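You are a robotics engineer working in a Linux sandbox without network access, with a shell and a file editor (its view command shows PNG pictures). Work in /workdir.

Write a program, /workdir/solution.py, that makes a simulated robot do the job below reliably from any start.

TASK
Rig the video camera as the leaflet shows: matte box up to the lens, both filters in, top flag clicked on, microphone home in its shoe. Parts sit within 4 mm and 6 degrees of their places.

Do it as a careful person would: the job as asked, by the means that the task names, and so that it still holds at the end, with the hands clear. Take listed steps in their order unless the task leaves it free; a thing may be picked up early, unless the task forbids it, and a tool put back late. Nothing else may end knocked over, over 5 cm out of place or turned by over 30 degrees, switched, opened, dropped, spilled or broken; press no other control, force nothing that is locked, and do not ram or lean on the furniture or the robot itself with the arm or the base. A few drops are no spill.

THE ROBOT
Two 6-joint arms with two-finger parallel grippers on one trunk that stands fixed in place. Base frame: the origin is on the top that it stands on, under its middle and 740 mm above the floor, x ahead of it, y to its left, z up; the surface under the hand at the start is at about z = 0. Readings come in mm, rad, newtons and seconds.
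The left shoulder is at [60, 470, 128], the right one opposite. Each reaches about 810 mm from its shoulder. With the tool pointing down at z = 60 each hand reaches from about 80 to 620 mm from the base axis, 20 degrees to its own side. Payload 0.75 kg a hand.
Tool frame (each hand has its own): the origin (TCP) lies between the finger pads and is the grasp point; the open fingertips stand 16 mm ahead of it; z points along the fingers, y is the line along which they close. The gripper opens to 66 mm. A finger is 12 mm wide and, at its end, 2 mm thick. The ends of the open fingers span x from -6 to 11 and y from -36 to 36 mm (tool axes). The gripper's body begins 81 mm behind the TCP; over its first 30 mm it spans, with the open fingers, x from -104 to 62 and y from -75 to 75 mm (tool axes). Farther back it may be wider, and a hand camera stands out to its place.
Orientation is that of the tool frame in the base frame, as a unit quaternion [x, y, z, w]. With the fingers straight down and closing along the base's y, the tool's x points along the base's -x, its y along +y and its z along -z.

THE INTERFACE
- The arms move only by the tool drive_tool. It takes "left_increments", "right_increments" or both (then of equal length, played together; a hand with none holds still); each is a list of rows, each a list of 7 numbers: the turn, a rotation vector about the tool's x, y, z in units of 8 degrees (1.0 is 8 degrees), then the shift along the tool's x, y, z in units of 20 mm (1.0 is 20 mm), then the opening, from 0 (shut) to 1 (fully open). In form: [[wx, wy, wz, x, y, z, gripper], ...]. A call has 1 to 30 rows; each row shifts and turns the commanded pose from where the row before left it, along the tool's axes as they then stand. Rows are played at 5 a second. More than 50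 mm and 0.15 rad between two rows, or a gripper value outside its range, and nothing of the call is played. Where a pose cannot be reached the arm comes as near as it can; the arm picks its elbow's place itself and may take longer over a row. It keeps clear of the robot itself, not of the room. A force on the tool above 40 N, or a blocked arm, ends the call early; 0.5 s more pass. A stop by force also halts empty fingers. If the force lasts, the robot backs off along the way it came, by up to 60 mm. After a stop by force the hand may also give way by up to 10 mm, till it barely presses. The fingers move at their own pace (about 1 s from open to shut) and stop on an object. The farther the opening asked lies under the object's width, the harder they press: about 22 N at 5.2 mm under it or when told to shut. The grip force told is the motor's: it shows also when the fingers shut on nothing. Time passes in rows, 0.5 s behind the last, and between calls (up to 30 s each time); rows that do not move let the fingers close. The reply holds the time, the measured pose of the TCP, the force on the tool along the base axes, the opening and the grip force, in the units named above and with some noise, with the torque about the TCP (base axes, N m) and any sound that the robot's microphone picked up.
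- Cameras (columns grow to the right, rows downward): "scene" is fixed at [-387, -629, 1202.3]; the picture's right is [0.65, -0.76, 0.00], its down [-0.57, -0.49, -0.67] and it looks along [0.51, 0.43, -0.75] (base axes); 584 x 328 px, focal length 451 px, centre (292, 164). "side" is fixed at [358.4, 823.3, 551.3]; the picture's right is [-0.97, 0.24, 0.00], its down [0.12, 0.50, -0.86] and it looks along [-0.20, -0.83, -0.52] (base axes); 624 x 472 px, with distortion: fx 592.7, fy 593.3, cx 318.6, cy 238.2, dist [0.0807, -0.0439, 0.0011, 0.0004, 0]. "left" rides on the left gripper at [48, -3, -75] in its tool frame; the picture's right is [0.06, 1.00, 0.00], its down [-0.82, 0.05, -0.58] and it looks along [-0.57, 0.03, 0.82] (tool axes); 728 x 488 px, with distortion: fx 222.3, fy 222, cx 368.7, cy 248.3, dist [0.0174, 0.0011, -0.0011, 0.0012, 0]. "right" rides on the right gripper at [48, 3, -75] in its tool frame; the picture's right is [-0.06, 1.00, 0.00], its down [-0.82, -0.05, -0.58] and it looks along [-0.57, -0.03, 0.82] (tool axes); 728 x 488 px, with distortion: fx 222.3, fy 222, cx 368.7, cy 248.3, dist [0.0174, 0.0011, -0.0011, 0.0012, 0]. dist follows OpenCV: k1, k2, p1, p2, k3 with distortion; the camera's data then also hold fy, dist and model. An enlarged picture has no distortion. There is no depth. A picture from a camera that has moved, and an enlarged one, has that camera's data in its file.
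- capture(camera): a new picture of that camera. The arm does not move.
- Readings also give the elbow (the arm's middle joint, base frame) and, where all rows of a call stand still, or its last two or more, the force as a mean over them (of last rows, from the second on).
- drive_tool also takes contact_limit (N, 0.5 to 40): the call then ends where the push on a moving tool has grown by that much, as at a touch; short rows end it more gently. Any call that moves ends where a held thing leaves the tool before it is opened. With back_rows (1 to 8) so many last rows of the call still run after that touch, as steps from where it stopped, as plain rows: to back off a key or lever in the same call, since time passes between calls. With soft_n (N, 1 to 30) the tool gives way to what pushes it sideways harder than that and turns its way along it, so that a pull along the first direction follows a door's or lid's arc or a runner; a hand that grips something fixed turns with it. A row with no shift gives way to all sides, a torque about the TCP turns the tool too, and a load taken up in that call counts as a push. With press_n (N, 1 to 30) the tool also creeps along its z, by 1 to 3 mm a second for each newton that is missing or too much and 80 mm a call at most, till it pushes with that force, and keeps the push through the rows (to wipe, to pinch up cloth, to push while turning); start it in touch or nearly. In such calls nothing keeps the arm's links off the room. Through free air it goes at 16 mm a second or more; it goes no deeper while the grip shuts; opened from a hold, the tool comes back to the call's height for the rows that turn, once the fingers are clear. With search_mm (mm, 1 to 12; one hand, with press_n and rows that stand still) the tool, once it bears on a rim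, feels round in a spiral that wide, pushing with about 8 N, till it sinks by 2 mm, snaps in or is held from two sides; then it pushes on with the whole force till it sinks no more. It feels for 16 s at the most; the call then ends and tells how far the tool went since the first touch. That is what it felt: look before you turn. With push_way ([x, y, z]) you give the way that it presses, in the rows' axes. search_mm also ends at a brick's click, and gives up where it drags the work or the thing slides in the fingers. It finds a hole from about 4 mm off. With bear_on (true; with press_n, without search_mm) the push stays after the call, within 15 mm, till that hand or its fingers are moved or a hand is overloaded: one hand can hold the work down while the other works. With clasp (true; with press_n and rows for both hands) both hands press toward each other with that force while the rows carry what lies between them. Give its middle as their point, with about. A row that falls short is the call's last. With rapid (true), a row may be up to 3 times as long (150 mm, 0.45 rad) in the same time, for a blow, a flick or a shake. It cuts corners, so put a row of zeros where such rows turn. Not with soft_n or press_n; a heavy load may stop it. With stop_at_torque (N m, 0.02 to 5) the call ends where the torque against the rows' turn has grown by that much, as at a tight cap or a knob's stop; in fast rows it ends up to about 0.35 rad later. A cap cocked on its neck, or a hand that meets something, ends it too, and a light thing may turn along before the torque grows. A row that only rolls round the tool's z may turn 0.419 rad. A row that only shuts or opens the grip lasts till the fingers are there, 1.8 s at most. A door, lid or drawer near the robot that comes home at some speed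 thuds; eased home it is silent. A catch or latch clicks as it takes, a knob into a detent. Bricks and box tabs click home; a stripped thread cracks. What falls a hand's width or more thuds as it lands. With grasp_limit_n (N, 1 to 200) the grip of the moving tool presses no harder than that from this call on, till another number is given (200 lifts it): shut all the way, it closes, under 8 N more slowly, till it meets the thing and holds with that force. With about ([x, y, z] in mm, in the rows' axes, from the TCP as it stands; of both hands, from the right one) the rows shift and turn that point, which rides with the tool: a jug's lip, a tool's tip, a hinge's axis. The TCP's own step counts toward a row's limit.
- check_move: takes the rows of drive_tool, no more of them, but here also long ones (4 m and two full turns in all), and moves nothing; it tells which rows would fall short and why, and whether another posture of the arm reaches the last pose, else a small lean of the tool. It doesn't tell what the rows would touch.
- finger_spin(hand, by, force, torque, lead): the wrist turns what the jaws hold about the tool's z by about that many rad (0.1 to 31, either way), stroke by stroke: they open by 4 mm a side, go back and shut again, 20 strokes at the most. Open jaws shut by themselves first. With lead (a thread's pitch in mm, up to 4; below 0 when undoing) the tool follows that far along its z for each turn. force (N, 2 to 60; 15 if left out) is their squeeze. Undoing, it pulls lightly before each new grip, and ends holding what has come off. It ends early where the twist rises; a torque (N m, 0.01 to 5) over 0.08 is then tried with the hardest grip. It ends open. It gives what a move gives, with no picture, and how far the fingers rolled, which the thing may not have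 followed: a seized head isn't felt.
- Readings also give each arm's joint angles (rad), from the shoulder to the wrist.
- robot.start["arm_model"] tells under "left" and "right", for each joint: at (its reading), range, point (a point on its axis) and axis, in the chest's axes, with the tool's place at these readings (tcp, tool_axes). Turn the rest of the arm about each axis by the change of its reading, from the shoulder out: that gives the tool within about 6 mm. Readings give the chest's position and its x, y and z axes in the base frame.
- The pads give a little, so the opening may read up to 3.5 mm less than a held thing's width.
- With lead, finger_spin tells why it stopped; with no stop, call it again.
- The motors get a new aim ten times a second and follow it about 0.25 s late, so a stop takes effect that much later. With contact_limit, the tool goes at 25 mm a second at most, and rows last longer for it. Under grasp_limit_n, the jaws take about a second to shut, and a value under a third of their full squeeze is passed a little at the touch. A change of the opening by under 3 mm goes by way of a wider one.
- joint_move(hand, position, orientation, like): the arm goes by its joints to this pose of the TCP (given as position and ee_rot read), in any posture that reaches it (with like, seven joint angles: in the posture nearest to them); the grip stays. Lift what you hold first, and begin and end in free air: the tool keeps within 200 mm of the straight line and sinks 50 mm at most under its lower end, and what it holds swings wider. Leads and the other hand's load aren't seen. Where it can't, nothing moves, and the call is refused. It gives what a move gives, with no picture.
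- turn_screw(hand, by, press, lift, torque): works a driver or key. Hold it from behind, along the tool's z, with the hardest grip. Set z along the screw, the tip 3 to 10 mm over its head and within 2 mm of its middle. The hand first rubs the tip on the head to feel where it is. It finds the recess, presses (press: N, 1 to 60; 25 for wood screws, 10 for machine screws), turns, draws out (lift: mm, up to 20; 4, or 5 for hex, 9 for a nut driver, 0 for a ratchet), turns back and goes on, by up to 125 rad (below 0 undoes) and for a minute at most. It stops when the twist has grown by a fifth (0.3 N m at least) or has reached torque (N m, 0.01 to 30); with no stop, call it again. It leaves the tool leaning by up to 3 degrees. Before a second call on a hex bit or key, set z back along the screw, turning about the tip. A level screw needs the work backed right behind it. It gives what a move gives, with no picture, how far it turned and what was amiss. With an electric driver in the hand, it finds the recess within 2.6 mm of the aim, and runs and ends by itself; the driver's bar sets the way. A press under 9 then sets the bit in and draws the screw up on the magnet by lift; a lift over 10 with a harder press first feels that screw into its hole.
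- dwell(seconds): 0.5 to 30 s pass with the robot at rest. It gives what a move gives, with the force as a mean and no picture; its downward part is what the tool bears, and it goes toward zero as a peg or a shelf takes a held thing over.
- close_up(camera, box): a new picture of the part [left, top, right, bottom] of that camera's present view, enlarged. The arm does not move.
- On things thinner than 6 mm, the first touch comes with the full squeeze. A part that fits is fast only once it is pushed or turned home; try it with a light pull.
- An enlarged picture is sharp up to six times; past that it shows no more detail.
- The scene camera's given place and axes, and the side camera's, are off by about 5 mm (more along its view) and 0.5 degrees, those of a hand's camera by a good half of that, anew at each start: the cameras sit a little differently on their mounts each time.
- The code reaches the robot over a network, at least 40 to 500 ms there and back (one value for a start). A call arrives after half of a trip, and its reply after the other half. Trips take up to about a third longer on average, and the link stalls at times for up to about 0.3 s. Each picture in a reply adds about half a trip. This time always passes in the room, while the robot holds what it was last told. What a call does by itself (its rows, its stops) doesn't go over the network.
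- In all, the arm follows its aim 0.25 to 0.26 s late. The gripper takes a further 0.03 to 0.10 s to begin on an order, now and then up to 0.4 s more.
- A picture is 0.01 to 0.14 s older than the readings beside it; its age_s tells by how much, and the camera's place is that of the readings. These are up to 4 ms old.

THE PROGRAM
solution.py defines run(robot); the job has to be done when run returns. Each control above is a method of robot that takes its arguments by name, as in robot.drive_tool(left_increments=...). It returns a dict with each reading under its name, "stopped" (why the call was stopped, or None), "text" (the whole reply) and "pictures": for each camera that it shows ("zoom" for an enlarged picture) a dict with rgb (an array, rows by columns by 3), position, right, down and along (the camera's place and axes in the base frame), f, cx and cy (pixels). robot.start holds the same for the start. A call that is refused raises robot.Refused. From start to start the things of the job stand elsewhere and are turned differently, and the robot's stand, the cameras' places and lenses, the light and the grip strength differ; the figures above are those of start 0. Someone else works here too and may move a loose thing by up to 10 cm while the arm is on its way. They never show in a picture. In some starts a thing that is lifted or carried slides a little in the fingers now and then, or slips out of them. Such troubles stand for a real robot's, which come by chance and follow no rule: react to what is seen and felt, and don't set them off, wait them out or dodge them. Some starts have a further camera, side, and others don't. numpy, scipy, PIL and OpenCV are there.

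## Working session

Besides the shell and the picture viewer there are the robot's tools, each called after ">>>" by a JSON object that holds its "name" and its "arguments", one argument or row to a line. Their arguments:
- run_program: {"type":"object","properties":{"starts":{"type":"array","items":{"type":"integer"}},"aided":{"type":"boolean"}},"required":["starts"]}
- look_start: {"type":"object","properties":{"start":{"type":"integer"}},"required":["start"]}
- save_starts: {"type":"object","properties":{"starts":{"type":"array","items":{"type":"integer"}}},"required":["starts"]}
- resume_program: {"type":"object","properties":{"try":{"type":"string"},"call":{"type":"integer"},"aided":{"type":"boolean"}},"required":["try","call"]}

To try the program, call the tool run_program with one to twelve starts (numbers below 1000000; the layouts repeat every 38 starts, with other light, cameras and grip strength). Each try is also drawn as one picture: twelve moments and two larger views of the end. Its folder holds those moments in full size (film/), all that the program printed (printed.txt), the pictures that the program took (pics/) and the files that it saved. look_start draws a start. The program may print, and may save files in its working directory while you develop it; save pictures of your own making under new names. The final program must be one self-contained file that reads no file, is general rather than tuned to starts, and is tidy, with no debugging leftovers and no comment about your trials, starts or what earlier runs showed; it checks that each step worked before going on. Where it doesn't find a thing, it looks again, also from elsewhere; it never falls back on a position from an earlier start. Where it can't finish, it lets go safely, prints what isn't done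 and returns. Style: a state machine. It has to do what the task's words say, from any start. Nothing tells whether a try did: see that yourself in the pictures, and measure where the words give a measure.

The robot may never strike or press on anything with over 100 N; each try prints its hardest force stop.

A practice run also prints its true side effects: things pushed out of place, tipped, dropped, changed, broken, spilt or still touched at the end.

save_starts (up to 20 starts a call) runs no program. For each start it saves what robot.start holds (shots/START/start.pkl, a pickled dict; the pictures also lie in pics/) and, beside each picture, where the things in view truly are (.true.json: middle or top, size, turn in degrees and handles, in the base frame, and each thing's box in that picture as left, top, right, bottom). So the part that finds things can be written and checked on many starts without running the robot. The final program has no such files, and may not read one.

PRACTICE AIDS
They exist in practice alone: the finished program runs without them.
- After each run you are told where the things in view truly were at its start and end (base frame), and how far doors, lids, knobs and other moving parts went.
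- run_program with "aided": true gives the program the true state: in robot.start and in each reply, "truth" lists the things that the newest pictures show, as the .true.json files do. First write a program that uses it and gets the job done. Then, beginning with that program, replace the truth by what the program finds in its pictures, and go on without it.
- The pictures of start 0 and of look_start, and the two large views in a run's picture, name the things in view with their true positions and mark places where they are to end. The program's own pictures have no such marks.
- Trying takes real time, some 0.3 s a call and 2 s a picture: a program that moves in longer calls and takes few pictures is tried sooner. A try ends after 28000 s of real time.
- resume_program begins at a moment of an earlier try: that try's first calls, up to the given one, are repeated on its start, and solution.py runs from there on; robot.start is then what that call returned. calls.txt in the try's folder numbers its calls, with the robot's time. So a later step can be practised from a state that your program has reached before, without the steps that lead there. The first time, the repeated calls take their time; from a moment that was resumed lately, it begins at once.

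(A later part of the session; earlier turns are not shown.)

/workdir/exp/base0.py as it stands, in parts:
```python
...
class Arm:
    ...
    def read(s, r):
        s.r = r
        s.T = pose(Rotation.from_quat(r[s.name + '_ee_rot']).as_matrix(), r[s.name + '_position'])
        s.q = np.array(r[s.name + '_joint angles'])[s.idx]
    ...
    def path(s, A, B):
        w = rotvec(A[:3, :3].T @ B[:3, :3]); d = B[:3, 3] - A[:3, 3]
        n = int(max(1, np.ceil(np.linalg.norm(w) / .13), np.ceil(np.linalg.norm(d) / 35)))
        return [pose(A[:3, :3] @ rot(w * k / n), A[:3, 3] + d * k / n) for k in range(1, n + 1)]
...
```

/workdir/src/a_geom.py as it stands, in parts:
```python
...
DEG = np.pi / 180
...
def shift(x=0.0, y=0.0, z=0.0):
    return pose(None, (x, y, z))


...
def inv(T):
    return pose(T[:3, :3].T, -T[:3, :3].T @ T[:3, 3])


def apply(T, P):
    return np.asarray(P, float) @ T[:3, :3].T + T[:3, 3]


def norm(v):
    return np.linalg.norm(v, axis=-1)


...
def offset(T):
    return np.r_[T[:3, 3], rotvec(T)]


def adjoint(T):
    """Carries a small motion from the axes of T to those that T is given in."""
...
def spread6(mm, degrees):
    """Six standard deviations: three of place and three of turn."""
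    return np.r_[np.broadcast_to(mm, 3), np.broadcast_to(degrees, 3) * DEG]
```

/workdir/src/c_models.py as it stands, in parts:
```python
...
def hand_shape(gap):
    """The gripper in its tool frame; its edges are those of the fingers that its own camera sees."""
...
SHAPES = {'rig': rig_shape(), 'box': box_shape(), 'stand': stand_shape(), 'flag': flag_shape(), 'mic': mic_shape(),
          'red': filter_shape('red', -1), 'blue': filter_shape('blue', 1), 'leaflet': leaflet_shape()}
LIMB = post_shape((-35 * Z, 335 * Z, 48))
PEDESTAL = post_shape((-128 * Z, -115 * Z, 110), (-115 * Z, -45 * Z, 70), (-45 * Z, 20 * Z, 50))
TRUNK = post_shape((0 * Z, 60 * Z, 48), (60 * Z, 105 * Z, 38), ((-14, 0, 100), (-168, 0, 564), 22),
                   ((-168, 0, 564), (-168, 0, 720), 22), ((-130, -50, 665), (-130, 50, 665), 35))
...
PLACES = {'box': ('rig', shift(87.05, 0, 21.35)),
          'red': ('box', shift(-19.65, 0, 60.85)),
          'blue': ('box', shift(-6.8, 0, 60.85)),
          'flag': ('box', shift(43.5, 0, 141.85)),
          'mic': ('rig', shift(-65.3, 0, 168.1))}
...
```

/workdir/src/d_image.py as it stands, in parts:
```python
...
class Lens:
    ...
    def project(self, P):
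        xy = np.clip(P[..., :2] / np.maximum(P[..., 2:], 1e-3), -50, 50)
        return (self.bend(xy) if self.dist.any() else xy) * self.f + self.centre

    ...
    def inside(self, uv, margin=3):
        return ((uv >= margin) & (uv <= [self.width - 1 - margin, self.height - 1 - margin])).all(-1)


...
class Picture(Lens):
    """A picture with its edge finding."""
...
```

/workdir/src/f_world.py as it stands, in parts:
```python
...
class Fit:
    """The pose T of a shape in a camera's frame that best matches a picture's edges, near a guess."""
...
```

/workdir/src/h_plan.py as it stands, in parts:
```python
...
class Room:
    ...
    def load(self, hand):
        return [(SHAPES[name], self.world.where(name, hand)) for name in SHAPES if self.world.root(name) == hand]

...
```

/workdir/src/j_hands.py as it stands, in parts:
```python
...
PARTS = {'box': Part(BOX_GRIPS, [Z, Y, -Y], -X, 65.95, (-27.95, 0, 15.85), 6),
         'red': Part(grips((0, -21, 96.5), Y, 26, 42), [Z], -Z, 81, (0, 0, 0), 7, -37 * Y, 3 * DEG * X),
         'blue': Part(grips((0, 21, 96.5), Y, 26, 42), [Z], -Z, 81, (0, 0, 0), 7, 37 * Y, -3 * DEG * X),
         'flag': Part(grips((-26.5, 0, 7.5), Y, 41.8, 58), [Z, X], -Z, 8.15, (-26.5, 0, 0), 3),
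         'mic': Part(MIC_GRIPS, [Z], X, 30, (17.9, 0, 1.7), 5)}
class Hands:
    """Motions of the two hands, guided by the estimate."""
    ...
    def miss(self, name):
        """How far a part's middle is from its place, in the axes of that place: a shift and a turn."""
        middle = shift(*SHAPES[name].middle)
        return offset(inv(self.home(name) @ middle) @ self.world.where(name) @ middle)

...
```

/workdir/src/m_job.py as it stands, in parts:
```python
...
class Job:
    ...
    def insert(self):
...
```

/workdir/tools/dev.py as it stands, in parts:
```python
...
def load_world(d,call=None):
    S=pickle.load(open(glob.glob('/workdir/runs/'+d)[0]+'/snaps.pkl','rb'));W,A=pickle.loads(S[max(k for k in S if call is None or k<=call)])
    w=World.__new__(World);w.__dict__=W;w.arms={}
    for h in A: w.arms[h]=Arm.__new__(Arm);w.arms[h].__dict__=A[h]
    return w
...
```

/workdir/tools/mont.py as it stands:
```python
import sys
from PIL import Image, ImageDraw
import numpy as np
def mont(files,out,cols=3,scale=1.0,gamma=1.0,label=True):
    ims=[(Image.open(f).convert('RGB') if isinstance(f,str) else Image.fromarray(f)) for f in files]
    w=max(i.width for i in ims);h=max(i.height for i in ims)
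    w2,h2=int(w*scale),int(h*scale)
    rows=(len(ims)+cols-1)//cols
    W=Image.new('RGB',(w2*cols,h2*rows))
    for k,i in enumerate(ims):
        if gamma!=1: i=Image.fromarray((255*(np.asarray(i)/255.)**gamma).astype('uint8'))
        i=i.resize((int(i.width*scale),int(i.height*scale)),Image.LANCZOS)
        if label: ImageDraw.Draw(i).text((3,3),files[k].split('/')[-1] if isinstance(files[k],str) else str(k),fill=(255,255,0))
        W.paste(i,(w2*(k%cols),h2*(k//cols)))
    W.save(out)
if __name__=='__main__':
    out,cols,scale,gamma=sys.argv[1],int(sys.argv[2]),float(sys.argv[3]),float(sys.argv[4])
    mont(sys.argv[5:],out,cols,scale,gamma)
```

View /workdir/view/a.png

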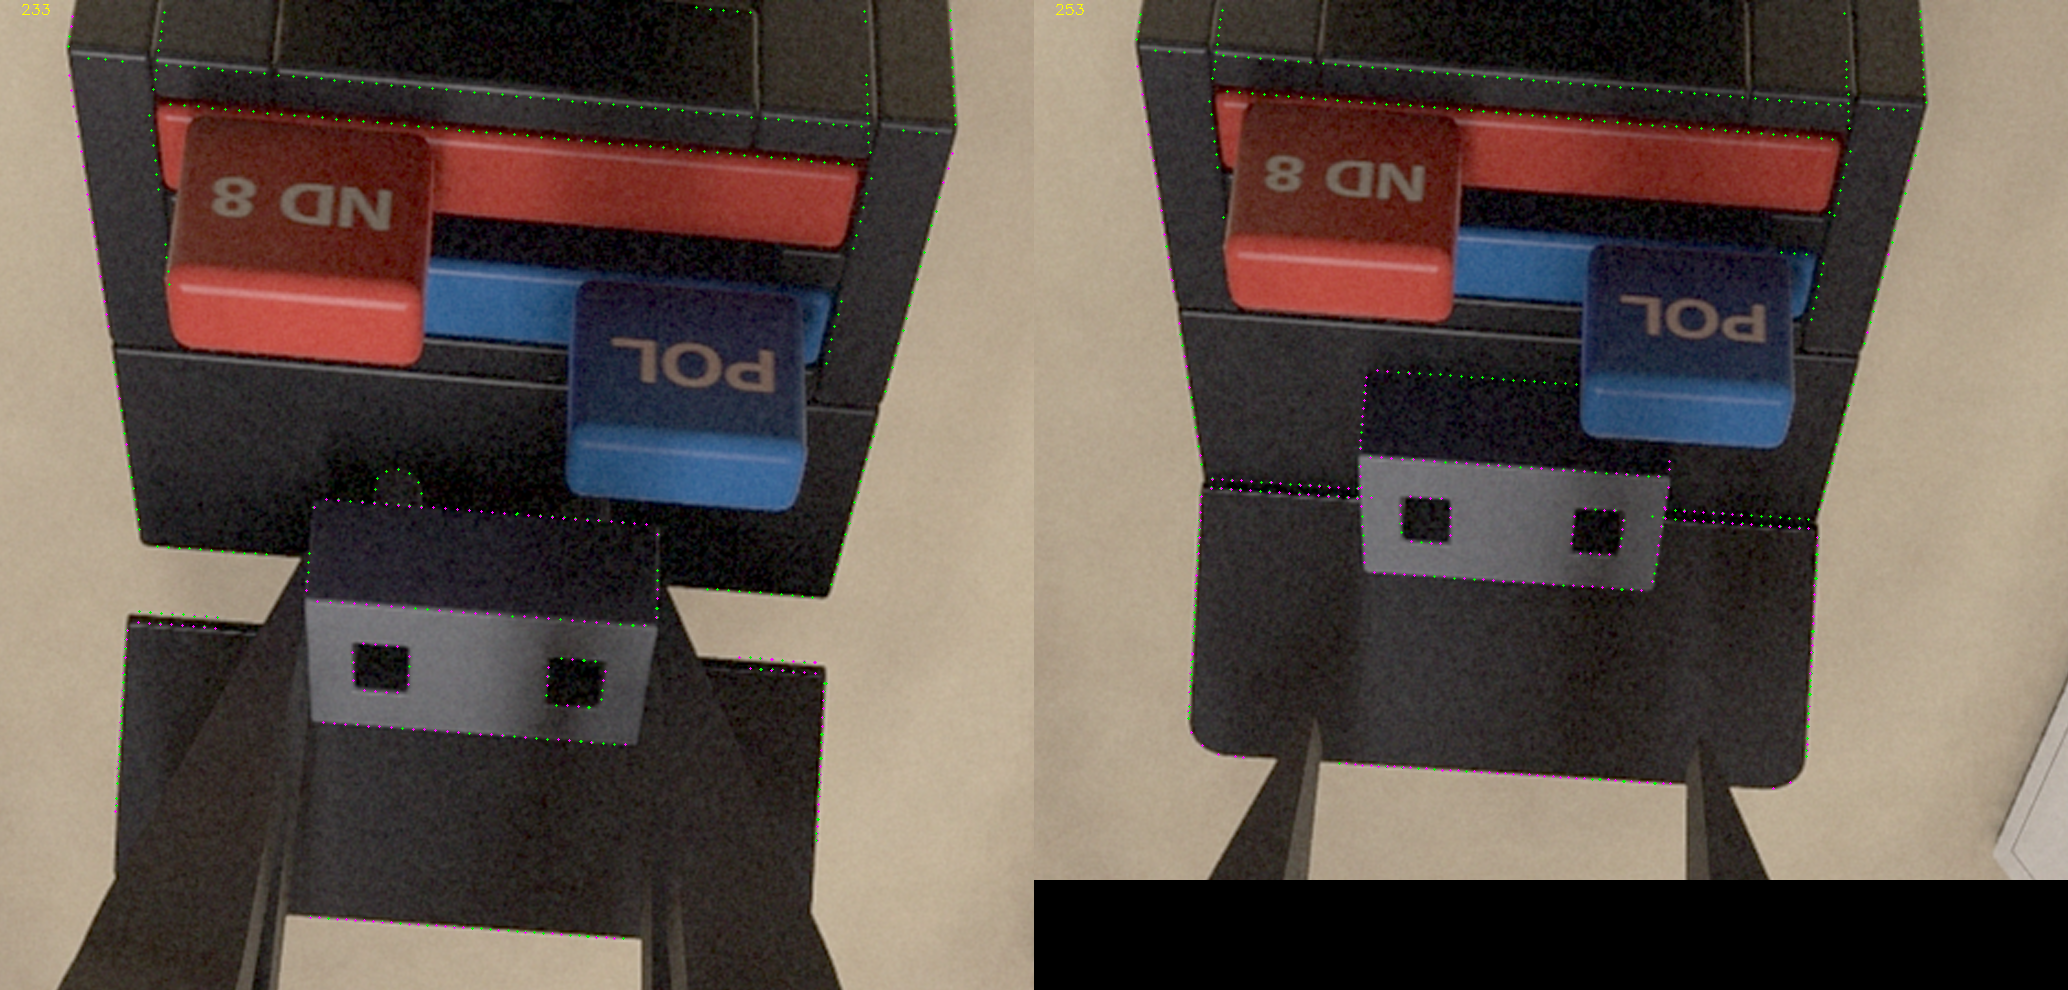

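```bash
cd /workdir && for s in 2 9 11; do echo == $s; awk '/STATE release mic/{p=1} /STATE grasp/{p=0} p' runs/017_start$s/log.txt | cut -c1-120 | head -42; done; python3 - <<'EOF'
import sys;sys.path.insert(0,'/workdir/tools')
from dev import *
for s in (2,9,11,7):
    S=pickle.load(open(f'/workdir/runs/017_start{s}/snaps.pkl','rb'))
    L=open(f'/workdir/runs/017_start{s}/log.txt').read().split('\n')
    for l in L:
        if 'STATE choose' in l:
            c=int(l[1:].split()[0]);w=load_world(f'017_start{s}',c);H=Hands(w,None)
            print(s,c,*[n+str((H.miss(n)/[1,1,1,DEG,DEG,DEG]).round(1)) for n in PARTS if w.parent[n]==PLACES[n][0]])
EOF
```

```text
== 2
[273 532s] STATE release mic left gap 21.40 (0.6 -0.4 1.1 | 0.4 0.2 -0.1)
[276 538s]   fit left mic q0.86 n200 s1 (-0.4 2.1 -0.8 | -0.1 -0.1 -0.4) 
[276 538s]   fit left rig q0.81 n349 s1 (0.9 0.1 0.1 | 0.2 -0.3 -0.3) 
[277 538s]   fit right rig q0.78 n209 s1 (0.5 -0.1 0.3 | -0.2 0.1 -0.1) 
[277 538s]   fit right mic q0.88 n142 s1 (-0.2 -0.4 0.3 | 0.4 0.3 0.3) 
[277 538s]  err d29.9 (-0.1 -0.4 0.1 | -0.3 0.1 -0.1) grip  b0
[277 538s] STATE choose mic
[277 538s] STATE review None
[278 538s]   fit left rig q0.83 n319 s0 (0.2 0.0 -0.2 | 0.1 -0.2 0.0) 
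[278 538s]   fit left box q0.85 n138 s11 (3.2 -0.1 -2.2 | -0.3 -0.3 -0.3) 
[278 538s]   fit left red q0.88 n62 s2 (0.3 -0.6 -0.6 | -0.2 0.4 0.4) 
[278 538s]   fit left blue q0.88 n26 s6 (-0.5 -0.1 -6.6 | 0.4 0.5 -0.1) 
[278 538s]   fit left flag q0.81 n143 s5 (0.1 0.3 -0.9 | -0.9 0.6 -0.3) 
[278 538s]   fit left mic q0.87 n191 s0 (-0.1 0.2 0.3 | -0.0 -0.2 -0.0) 
[279 538s]   fit right rig q0.83 n105 s1 (-0.1 -0.1 0.3 | -0.2 0.0 0.2) 
[279 538s]   fit right red q0.98 n17 s2 (0.7 -0.2 -0.6 | 0.3 0.3 0.2) 
[279 538s]   fit right mic q0.79 n80 s1 (-0.3 0.0 -0.2 | 0.6 -0.0 -0.0) 
[280 538s]   fit scene rig q0.81 n562 s4 (0.8 -0.5 0.7 | 0.2 -0.0 -0.2) 
[280 538s]   fit scene box q0.74 n220 s4 (0.7 -0.6 -0.6 | -0.2 0.3 -0.2) 
[280 538s]   fit scene red q0.94 n36 s1 (-0.1 -0.1 -0.1 | 0.2 0.5 -0.1) 
[280 538s]   fit scene blue q0.00 n12 s0 (-0.0 -0.0 0.0 | 0.0 0.0 0.0) 
[280 538s]   fit scene flag q0.88 n106 s1 (0.0 0.4 0.3 | -0.0 -0.2 -0.0) 
[280 538s]   fit scene mic q0.87 n87 s1 (-0.0 0.1 -0.4 | -0.1 -0.3 0.2) 
[281 538s]   fit side rig q0.85 n408 s1 (-3.2 2.1 2.4 | 0.1 0.2 -0.6) 
[281 538s]   fit side box q0.72 n582 s2 (1.3 0.5 -0.3 | -0.0 -0.0 -0.1) 
[281 538s]   fit side red q0.00 n16 s0 (-0.0 -0.0 0.0 | 0.0 0.0 0.0) 
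[281 538s]   fit side blue q0.92 n31 s49 (3.4 0.8 7.3 | -0.2 -1.5 0.0) 
[281 538s]   fit side flag q0.79 n227 s19 (-4.3 -0.5 -1.8 | 0.6 -1.1 1.2) 
[283 553s] STATE choose None
[283 553s] STATE approach blue
[285 558s]   fit right box q0.77 n310 s1 (1.0 -0.3 -0.1 | 0.1 -0.3 -0.2) 
[285 558s]   fit right blue q0.96 n112 s35 (1.9 0.5 3.0 | -0.4 1.2 0.1) 
[285 558s]   fit right blue q0.96 n112 s1 (1.9 0.6 3.2 | -0.4 1.2 0.1) WIDE
[287 562s]   fit right box q0.82 n228 s0 (-1.0 -0.2 -0.0 | 0.0 -0.1 -0.3) 
[287 562s]   fit right blue q0.94 n115 s0 (-0.4 0.1 0.2 | -0.0 0.0 -0.1) 
[289 566s]   fit right box q0.82 n229 s0 (0.1 -0.0 0.4 | -0.1 -0.0 -0.1) 
[289 566s]   fit right blue q0.91 n70 s1 (-0.2 0.3 0.4 | 0.2 -0.0 0.1) 
[290 568s]  trim (0.4 1.5 0.6 | -0.4 -0.2 0.3) (-0.5 0.3 0.9 | -0.0 -0.2 0.3)
== 9
[327 532s] STATE release mic left gap 21.60 (1.8 -0.2 -0.2 | 0.3 -0.2 0.3)
[330 538s]   fit left mic q0.79 n189 s5 (0.9 0.9 -3.1 | -0.1 -4.7 -0.2) 
[330 538s]   fit left rig q0.81 n300 s2 (-0.4 -0.8 -0.1 | -0.5 0.0 0.0) 
[331 538s]   fit right rig q0.68 n218 s3 (-0.3 0.4 -0.6 | 0.4 0.2 0.3) 
[331 538s]   fit right mic q0.64 n133 s27 (-0.7 -0.9 1.8 | -3.9 2.9 0.3) 
[331 538s]   fit right mic q0.83 n141 s1 (-3.5 -0.0 2.3 | 1.7 4.8 0.0) WIDE
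[331 538s]  err d29.9 (-0.1 1.1 -0.1 | 2.0 0.0 -0.0) grip  b0
[331 538s] STATE choose mic
[331 538s] STATE review None
[332 538s]   fit left rig q0.83 n272 s1 (1.6 0.5 0.5 | 0.4 -0.1 -0.3) 
[332 538s]   fit left box q0.90 n162 s3 (2.3 -0.1 -1.0 | 0.2 -0.4 0.2) 
[332 538s]   fit left red q0.94 n66 s1 (-0.4 -0.6 0.2 | 0.2 -0.0 0.1) 
[332 538s]   fit left blue q0.93 n38 s1 (0.4 -0.0 -0.8 | 0.4 0.2 -0.1) 
[332 538s]   fit left flag q0.97 n134 s1 (0.8 0.1 -0.8 | -0.2 0.2 -0.1) 
[332 538s]   fit left mic q0.78 n194 s0 (0.7 -0.0 0.4 | -0.0 -0.1 -0.2) 
[333 538s]   fit right rig q0.76 n111 s3 (-1.0 0.1 0.2 | -0.1 -0.3 0.2) 
[333 538s]   fit right red q0.98 n14 s0 (0.1 0.0 -0.1 | 0.2 0.0 0.1) 
[333 538s]   fit right mic q0.74 n78 s1 (-0.5 -0.1 -0.3 | -0.1 -0.2 0.1) 
[334 538s]   fit scene rig q0.74 n321 s2 (0.6 0.7 -0.3 | -0.1 0.1 -0.1) 
[334 538s]   fit scene box q0.74 n122 s1 (0.5 0.1 -0.1 | 0.1 -0.4 0.2) 
[334 538s]   fit scene flag q0.65 n39 s1 (-0.2 -0.2 0.1 | 0.0 0.1 -0.4) 
[334 538s]   fit scene mic q0.88 n62 s2 (-0.4 0.5 -0.0 | 0.3 -0.4 -0.0) 
[335 538s]   fit side rig q0.86 n404 s4 (-3.2 0.6 -0.4 | 0.1 -0.1 -0.7) 
[335 538s]   fit side box q0.69 n600 s1 (0.1 0.0 -0.4 | -0.1 -0.0 -0.5) 
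[335 538s]   fit side red q0.86 n25 s8 (-2.9 -0.5 -2.9 | 0.4 0.5 0.0) 
[335 538s]   fit side blue q0.89 n28 s5 (-1.8 -0.5 -2.1 | -0.3 0.3 -0.0) 
[335 538s]   fit side flag q0.75 n262 s6 (-0.1 0.1 1.6 | 0.0 -0.2 -0.1) 
[335 538s]   fit side mic q0.77 n44 s1 (0.2 -0.2 -0.0 | -0.6 0.1 0.1) 
[337 549s] STATE choose None
[337 549s] STATE approach flag
[339 554s]   fit right box q0.88 n201 s3 (-0.2 0.4 0.9 | 0.7 0.2 0.5) 
[339 554s]   fit right flag q0.82 n226 s3 (-0.0 -0.2 -0.6 | -0.3 -0.5 -0.3) 
[341 557s]   fit right box q0.88 n190 s2 (-0.4 0.4 0.7 | 0.5 0.3 0.2) 
[341 557s]   fit right flag q0.87 n199 s5 (0.4 -0.2 -1.2 | -0.4 -0.5 -0.2) 
[343 560s]   fit right box q0.88 n191 s3 (-0.1 0.4 1.0 | 0.6 0.3 0.1) 
[343 560s]   fit right flag q0.88 n233 s1 (0.1 -0.2 -0.2 | -0.2 0.0 -0.2) 
[344 562s]  trim (0.6 1.6 -1.6 | -0.0 0.0 0.1) (-0.2 -0.1 -0.4 | 0.3 -0.2 -0.0)
== 11
[637 1256s] STATE release mic left gap 21.60 (0.2 -0.4 -1.1 | 0.5 -0.4 0.0)
[640 1262s]   fit left mic q0.89 n206 s0 (0.2 -1.0 -0.1 | 0.0 0.1 -0.3) 
[640 1262s]   fit left rig q0.89 n262 s1 (0.2 0.4 -0.5 | 0.2 0.1 -0.1) 
[641 1262s]   fit right rig q0.82 n215 s0 (-0.0 -0.2 0.2 | -0.1 0.1 -0.1) 
[641 1262s]   fit right mic q0.92 n122 s1 (-0.3 -0.5 0.1 | -0.5 0.1 0.2) 
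[641 1262s]  err d30.2 (0.2 -0.0 -0.0 | 0.0 0.0 -0.2) grip  b0
[641 1262s] STATE choose mic
[641 1262s] STATE review None
[642 1262s]   fit left rig q0.81 n341 s3 (0.7 0.2 0.0 | 0.1 -0.6 0.1) 
[642 1262s]   fit left box q0.79 n131 s4 (0.5 0.2 -0.9 | 0.5 -0.4 -0.4) 
[642 1262s]   fit left red q0.90 n56 s1 (0.6 -0.1 -1.1 | 0.0 0.1 -0.1) 
[642 1262s]   fit left blue q0.84 n33 s7 (-0.2 -0.3 0.7 | 1.2 0.7 -0.6) 
[642 1262s]   fit left flag q0.91 n81 s4 (0.4 0.7 -1.4 | -0.6 0.7 -0.2) 
[642 1262s]   fit left mic q0.89 n191 s0 (-0.2 0.0 -0.1 | -0.0 0.1 -0.1) 
[643 1262s]   fit right rig q0.84 n129 s0 (0.2 -0.0 0.2 | 0.0 0.1 0.1) 
[643 1262s]   fit right mic q0.86 n92 s1 (-0.1 0.0 0.1 | 0.6 -0.1 0.0) 
[644 1262s]   fit scene rig q0.86 n427 s6 (0.4 1.5 -0.7 | 0.1 0.1 -0.0) 
[644 1262s]   fit scene box q0.81 n276 s4 (0.7 -0.2 0.2 | -0.1 -1.0 0.1) 
[644 1262s]   fit scene red q0.68 n29 s10 (-1.0 0.5 1.9 | -0.1 -0.6 0.2) 
[644 1262s]   fit scene blue q0.77 n39 s1 (0.6 0.3 -0.2 | -0.2 0.2 -0.1) 
[644 1262s]   fit scene flag q0.79 n157 s2 (0.4 0.2 -0.2 | 0.3 0.3 0.3) 
[644 1262s]   fit scene mic q0.93 n44 s1 (0.3 0.3 -0.4 | 0.0 -0.2 -0.1) 
[645 1262s]   fit side rig q0.85 n600 s1 (-0.6 1.1 -0.7 | 0.0 -0.3 -0.3) 
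[645 1262s]   fit side box q0.77 n334 s3 (-1.9 -0.9 0.8 | -0.0 0.6 -0.0) 
[645 1262s]   fit side red q0.93 n55 s3 (0.1 -0.7 -0.3 | 0.4 0.2 0.2) 
[645 1262s]   fit side blue q0.90 n28 s5 (-0.7 0.0 0.7 | 0.8 0.2 -0.4) 
[645 1262s]   fit side flag q0.88 n149 s2 (0.4 0.3 0.5 | -0.3 -0.1 0.2) 
[645 1262s]   fit side mic q0.86 n141 s2 (0.4 0.8 -0.8 | -0.2 0.1 0.3) 
[647 1276s] STATE choose None
[647 1276s] STATE approach blue
[649 1281s]   fit right box q0.89 n258 s3 (1.2 0.3 0.5 | 0.5 -0.4 -0.2) 
[649 1281s]   fit right blue q0.86 n89 s7 (-0.3 0.4 1.0 | 0.1 1.1 0.3) 
[651 1284s]   fit right box q0.84 n176 s2 (-0.5 -0.3 -0.2 | -0.1 0.6 -0.1) 
[651 1284s]   fit right blue q0.94 n59 s5 (-0.2 0.5 0.8 | 0.2 0.8 0.5) 
[653 1288s]   fit right box q0.83 n217 s2 (-0.4 -0.6 -0.3 | -0.1 0.5 -0.1) 
[653 1288s]   fit right blue q0.91 n56 s2 (-0.0 0.3 0.3 | 0.4 0.4 0.3) 
[657 1296s]  trim (-1.7 0.4 2.4 | 0.1 -0.5 -0.1) (0.4 0.8 0.3 | -0.1 -0.1 -0.2) (1.4 -0.6 0.3 | 0.3 0.2 -0.1) (0.5 2.9 -
2 15
2 68 box[ 0.3 -0.1 -0.3 -0.2  0.3 -0. ]
2 125 box[ 0.5 -0.   0.3  0.  -0.1  0.1] red[ 0.7  0.3  0.4 -0.  -0.6  0.1]
2 185 box[ 0.6 -0.4  0.2 -0.   0.1 -0.2] red[ 0.7  0.4  0.4  0.  -0.6  0.1] blue[-0.2 -0.   0.3  0.2  0.  -0.2]
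2 225 box[-1.2 -0.2  1.1  0.3 -0.2 -0.1] red[ 0.7  0.3  0.4  0.  -0.6  0.1] blue[-0.2 -0.   0.2  0.2  0.1 -0.2] flag[ 0.5 -0.2 -0.2  0.   0.1 -0.2]
2 277 box[-0.8 -0.1  1.   0.2 -0.   0.1] red[ 0.8  0.3  0.4  0.  -0.6  0.1] blue[-0.2 -0.   0.2  0.2  0.1 -0.2] flag[ 0.6 -0.3 -0.4  0.   0.1 -0.2] mic[-0.1 -0.2  0.2 -0.3  0.1 -0.1]
2 283 box[ 0.8 -0.1  0.  -0.1  0.1  0. ] red[ 0.9 -0.   0.5  0.2 -0.3  0.3] blue[-2.2 -0.6 -2.6  0.5 -1.3 -0.1] flag[ 0.4  0.1 -0.1  0.1 -0.1  0.2] mic[-0.1 -0.2 -0.1 -0.3 -0.2 -0. ]
2 327 box[ 1.4  0.5  0.8  0.1 -0.1  0.2] red[ 0.9  0.   0.4  0.2 -0.2  0.3] blue[ 0.5 -0.2 -0.4 -0.2  0.  -0.3] flag[ 0.4  0.1 -0.3 -0.  -0.   0.2] mic[-0.1 -0.2 -0.1 -0.3 -0.2 -0. ]
2 333 box[ 1.8  0.3  0.3  0.1 -0.1  0.1] red[ 0.5 -0.1 -0.   0.1 -0.   0.1] blue[ 0.5 -0.1 -0.1 -0.1 -0.1 -0.2] flag[ 0.1  0.2 -0.2  0.2 -0.2  0.4] mic[-0.2 -0.4 -0.3 -0.4 -0.   0.2]
9 18
9 86 box[-0.  -1.4  0.   0.   0.2 -0. ]
9 145 box[-0.   0.3 -0.6 -0.4  0.2  0.2] red[ 0.9  0.3  0.2 -0.  -0.8  0.4]
9 204 box[-0.1 -0.6 -0.  -0.4  0.7 -0.3] red[ 0.9  0.3  0.1 -0.  -0.8  0.4] blue[ 1.  -0.1  0.2  0.2 -1.  -0.1]
9 212 box[-0.1 -0.6 -0.  -0.4  0.7 -0.3] red[ 0.9  0.3  0.1 -0.  -0.8  0.4] blue[ 1.  -0.1  0.2  0.2 -1.  -0.1]
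9 248 box[ 1.2  0.1  0.4 -0.3  0.5  0.5] red[ 0.9  0.3  0.1 -0.  -0.8  0.4] blue[ 1.  -0.1  0.3  0.2 -1.  -0.1] flag[ 0.1 -0.3 -0.   0.3 -0.3 -0.4]
9 331 box[ 1.5  0.1  0.3 -0.3  0.6  0.6] red[ 0.9  0.3  0.1 -0.  -0.8  0.4] blue[ 1.  -0.1  0.2  0.2 -1.  -0.1] flag[ 0.1 -0.3 -0.   0.3 -0.3 -0.4] mic[-0.   0.4 -0.1  2.   0.  -0. ]
9 337 box[ 3.7  0.  -0.3 -0.   0.3  0.6] red[ 1.6 -0.1 -1.2  0.4 -0.2  0.5] blue[ 1.8 -0.2 -1.4  0.4 -0.3 -0.3] flag[-0.5 -0.2  0.4  0.1  0.  -0.5] mic[-1.   0.3  0.   1.5 -0.1  0.1]
9 369 box[-0.9  0.  -0.2  0.1  1.4  0.2] red[ 1.7 -0.1 -1.2  0.4 -0.2  0.5] blue[ 1.8 -0.2 -1.4  0.3 -0.2 -0.3] flag[ 0.5 -0.1 -0.3 -0.3 -1.4 -0.5] mic[-1.   0.3  0.   1.5 -0.1  0.1]
9 390 box[ 0.9  0.3 -0.7  0.1  0.1  0.3] red[ 1.5 -0.1 -0.8  0.4 -0.3  0.5] blue[-1.  -0.   1.8 -0.   0.1  0. ] flag[ 0.7 -0.3 -1.  -0.  -0.4 -0.5] mic[-1.1  0.3  0.1  1.6 -0.2  0.1]
9 396 box[ 0.5  0.3 -0.4 -0.1  0.3  0.2] red[ 0.6 -0.1  1.2  0.5 -1.   0.6] blue[-0.7  0.   0.9  0.1  0.2  0.2] flag[-0.4 -0.4  1.   0.1 -0.  -0.5] mic[-1.5  0.3 -0.1  1.  -0.1  0.1]
11 19
11 38
11 60
11 76
11 137
11 241 box[ 1.1  0.7 -0.2  0.4  0.1  0.1]
11 266 box[ 1.   0.5 -0.1  0.3  0.   0.1]
11 454 box[ 0.4 -0.1  0.4  0.   0.1  0. ] red[ 0.1 -0.2  0.3 -0.1 -0.5  0.2]
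11 527 box[ 0.1 -0.5  0.6 -0.   0.8  0.3] red[ 0.1 -0.2  0.3 -0.  -0.4  0.2] blue[ 1.9 -0.7 -0.8 -1.2 -4.2 -0.1]
11 589 box[ 1.2 -0.3  0.3 -0.5  0.2  0.7] red[ 0.1 -0.2  0.3 -0.  -0.4  0.2] blue[ 1.9 -0.7 -0.8 -1.2 -4.1 -0.1] flag[-1.1 -1.   0.9  0.5 -0.6 -0.8]
11 641 box[ 1.2 -0.2  0.3 -0.5  0.3  0.8] red[ 0.1 -0.2  0.3 -0.  -0.5  0.2] blue[ 1.9 -0.7 -0.8 -1.2 -4.1 -0.1] flag[-1.1 -1.   0.9  0.5 -0.6 -0.8] mic[ 0.2  0.   0.   0.   0.  -0.2]
11 647 box[ 0.7 -0.1  0.1 -0.3  0.2  0.6] red[-0.5 -0.4  0.8  0.1 -1.   0.4] blue[ 2.1 -1.1  0.3 -0.4 -3.9 -0.5] flag[-0.7 -0.6  0.2  0.1 -0.1 -0.6] mic[ 0.   0.1 -0.2  0.3 -0.1 -0.2]
11 670 box[ 0.9 -0.3  0.2  0.   0.2 -0.6] red[-0.5 -0.4  0.8  0.  -1.   0.5] blue[-1.   0.1  0.5 -0.3 -0.   0.1] flag[-0.7 -0.5  0.3  0.1 -0.2 -0.6] mic[ 0.1  0.1 -0.2  0.3 -0.1 -0.2]
11 676 box[ 0.7 -0.2  0.1 -0.1  0.2 -0.2] red[-0.4 -0.5  0.5  0.2 -0.7  0.5] blue[-1.   0.1  0.3 -0.   0.5  0.1] flag[-0.6 -0.6  0.4 -0.  -0.1 -0.5] mic[ 0.   0.2 -0.2  0.2 -0.  -0.2]
7 20
7 87 box[-0.2 -0.1  0.1  0.1  0.   0.2]
7 149 box[ 0.1  0.1  0.4 -0.4  0.3  0. ] red[ 0.1 -0.2  0.3  0.1 -0.4  0. ]
7 205 box[-0.6 -0.6  0.9 -0.2  0.6  0.1] red[ 0.  -0.2  0.2  0.  -0.4  0. ] blue[ 0.2 -0.2 -0.  -0.2 -1.   0.4]
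7 213 box[-0.6 -0.6  0.9 -0.2  0.6  0.1] red[ 0.  -0.2  0.2  0.  -0.4  0. ] blue[ 0.2 -0.2 -0.  -0.2 -1.   0.4]
7 253 box[ 1.  -0.8  0.4  0.1  0.8  0.1] red[ 0.  -0.2  0.3  0.  -0.4  0. ] blue[ 0.1 -0.1  0.1 -0.2 -1.1  0.4] flag[-1.6 -0.2  0.1 -0.3 -1.  -0.2]
7 300 box[ 1.1 -0.8  0.4  0.1  0.8  0.1] red[ 0.  -0.2  0.3  0.  -0.4  0. ] blue[ 0.1 -0.1  0.1 -0.2 -1.1  0.4] flag[ 0.3  0.2  0.2 -0.3 -1.   0.2] mic[-0.3 -0.2  0.1 -0.2 -0.1 -0.3]
7 306 box[ 1.2 -0.3 -0.  -0.2  0.2  0.2] red[ 0.  -0.2  0.3  0.  -0.4  0. ] blue[ 0.1 -0.1  0.1 -0.2 -1.1  0.4] flag[ 0.8 -0.9  1.9 -0.1 -0.6 -0. ] mic[-0.2 -0.1 -0.2  0.  -0.4 -0.3]
```

```bash
cd /workdir && cat tools/ortho.py | head -40; cat > tools/rec.py <<'EOF'
import sys;sys.path.insert(0,'/workdir/tools')
from dev import *
from PIL import Image
class Rec:
    def __init__(s,d):
        s.d=d=glob.glob('/workdir/runs/'+d)[0];s.S,s.calls,s.fits=pickle.load(open(d+'/log.pkl','rb'))
        files=sorted((f for f in glob.glob(d+'/pics/*.png') if '/000_' not in f[len(d):]),key=lambda f:int(f.split('/')[-1].split('_')[0]))
        s.F=dict(zip([i+1 for i,c in enumerate(s.calls) if c[2]['pictures']],files));s.L=open(d+'/log.txt').read().split('\n')
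        s.states=[(int(l[1:].split()[0]),*l.split()[3:5]) for l in s.L if 'STATE' in l]
    def pic(s,c): return Picture({**list(s.calls[c-1][2]['pictures'].values())[0],'rgb':np.asarray(Image.open(s.F[c]).convert('RGB'))})
    def state(s,c): return [x[1:] for x in s.states if x[0]<c][-1]
    def at(s,c): return {f['name']:f for f in s.fits[::-1] if f['call']==c}
def blockers(f): return [({**SHAPES,'LIMB':LIMB,'PEDESTAL':PEDESTAL,'TRUNK':TRUNK}.get(k) or hand_shape(k),T,g) for k,T,g in f['blockers']]
def six(d):
    if np.ndim(d)==2: d=offset(d)
    return '('+' '.join(f'{x:.1f}' for x in d[:3])+' | '+' '.join(f'{x/DEG:.1f}' for x in d[3:])+')'
def refit(pic,f,mm=1.5,deg=1,T=None):
    sh=SHAPES[f['name']];r=adjoint(shift(*sh.middle))*spread6(mm,deg)
    return Fit(pic,sh,f['T'] if T is None else T,r@r.T,blockers(f))
EOF
python3 - <<'EOF'
import sys;sys.path.insert(0,'/workdir/tools')
from rec import *
# unroll the lens barrel in good rig fits
ims=[]
for d in ('017_start2','017_start7','017_start9','017_start10'):
    R=Rec(d);n=0;last=-50
    for f in R.fits:
        if f['name']=='rig' and f['q']>.76 and f['n']>330 and f['eye'][:4] in('left','righ') and f['call']>last+25:
            p=R.pic(f['call']);T=f['T'];eye=inv(T)[:3,3];c=np.array([30,0,122.55]);v=eye-c
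            if p.f[0]/norm(v)<1.6 or abs(v[0])>.8*norm(v) or not p.inside(p.project(apply(T,c)),30): continue
            a0=np.arctan2(v[2],v[1]);a=a0+np.linspace(-.9,.9,100)[:,None];x=np.arange(-15,65,.1)[None]
            P=np.stack([x+0*a,29.4*np.cos(a)+0*x,122.55+29.4*np.sin(a)+0*x],-1)
            im=np.uint8(255*(cv2.remap(p.rgb,np.float32(p.project(apply(T,P))),None,cv2.INTER_CUBIC).clip(0,255)/255)**.5)
            for k in range(-10,61,10): im[:8,(k+15)*10]=(0,255,0)
            cv2.putText(im,f"{f['call']} {v.round()}",(5,95),0,.4,(255,255,0));ims.append(im);last=f['call'];n+=1
            if n>3: break
mont(ims,'/workdir/view/a.png',2,1.0,label=False)
EOF
```

```text
from fitdims import *
def ortho(v,o,a,b,ra,rb,sc=14,g=.55,grid=5):
    A,B=np.meshgrid(np.arange(ra[0],ra[1],1/sc),np.arange(rb[1],rb[0],-1/sc))
    uv=v.pic.project(apply(v.T,np.array(o)+A[...,None]*a+B[...,None]*b))
    im=cv2.remap(v.pic.rgb,np.float32(uv),None,cv2.INTER_CUBIC).clip(0,255)
    lo,hi=np.percentile(im,[1,99.5]);im=(255*((im-lo)/(hi-lo)).clip(0,1)**.8).astype('uint8').copy()
    for x in range(int(np.ceil(ra[0]/grid))*grid,int(ra[1]),grid):
        for y in range(int(np.ceil(rb[0]/grid))*grid,int(rb[1]),grid):
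            cv2.circle(im,(int((x-ra[0])*sc),int((rb[1]-y)*sc)),1,(255,0,0),-1)
            cv2.putText(im,str(y),(0,int((rb[1]-y)*sc)+4),0,.4,(255,0,0))
        cv2.putText(im,str(x),(int((x-ra[0])*sc)-12,12),0,.4,(255,0,0))
    return im
def loaded(name):
    V=load(name)
    for v,p in zip(V,pickle.load(open(f'/workdir/tools/poses_{name}.pkl','rb'))): v.T=p[3]
    return V
if __name__=='__main__':
    V=loaded('rig');d=dims('rig')
    ims=[ortho(V[3],(0,0,d['sz1']),X,Y,(-88,-44),(-17,17)),ortho(V[15],(0,0,d['sz0']),X,Y,(-88,-44),(-17,17)),ortho(V[6],(0,0,d['sz1']),X,Y,(-88,-44),(-17,17)),
    ortho(V[4],(d['sx0'],0,0),-Y,Z,(-22,22),(155,189)),ortho(V[29],(d['sx0'],0,0),-Y,Z,(-22,22),(155,189)),ortho(V[6],(0,-d['sy2'],0),X,Z,(-88,-44),(155,189)),
    ortho(V[13],(d['rx'],0,0),Y,Z,(-52,-8),(20,54)),ortho(V[12],(0,-30,0),X,Z,(96,140),(20,54)),ortho(loaded('box')[10],(0,12,0),X,Z,(-10,34),(125,159))]
    mont(ims,'/workdir/view/a.png',3)
```

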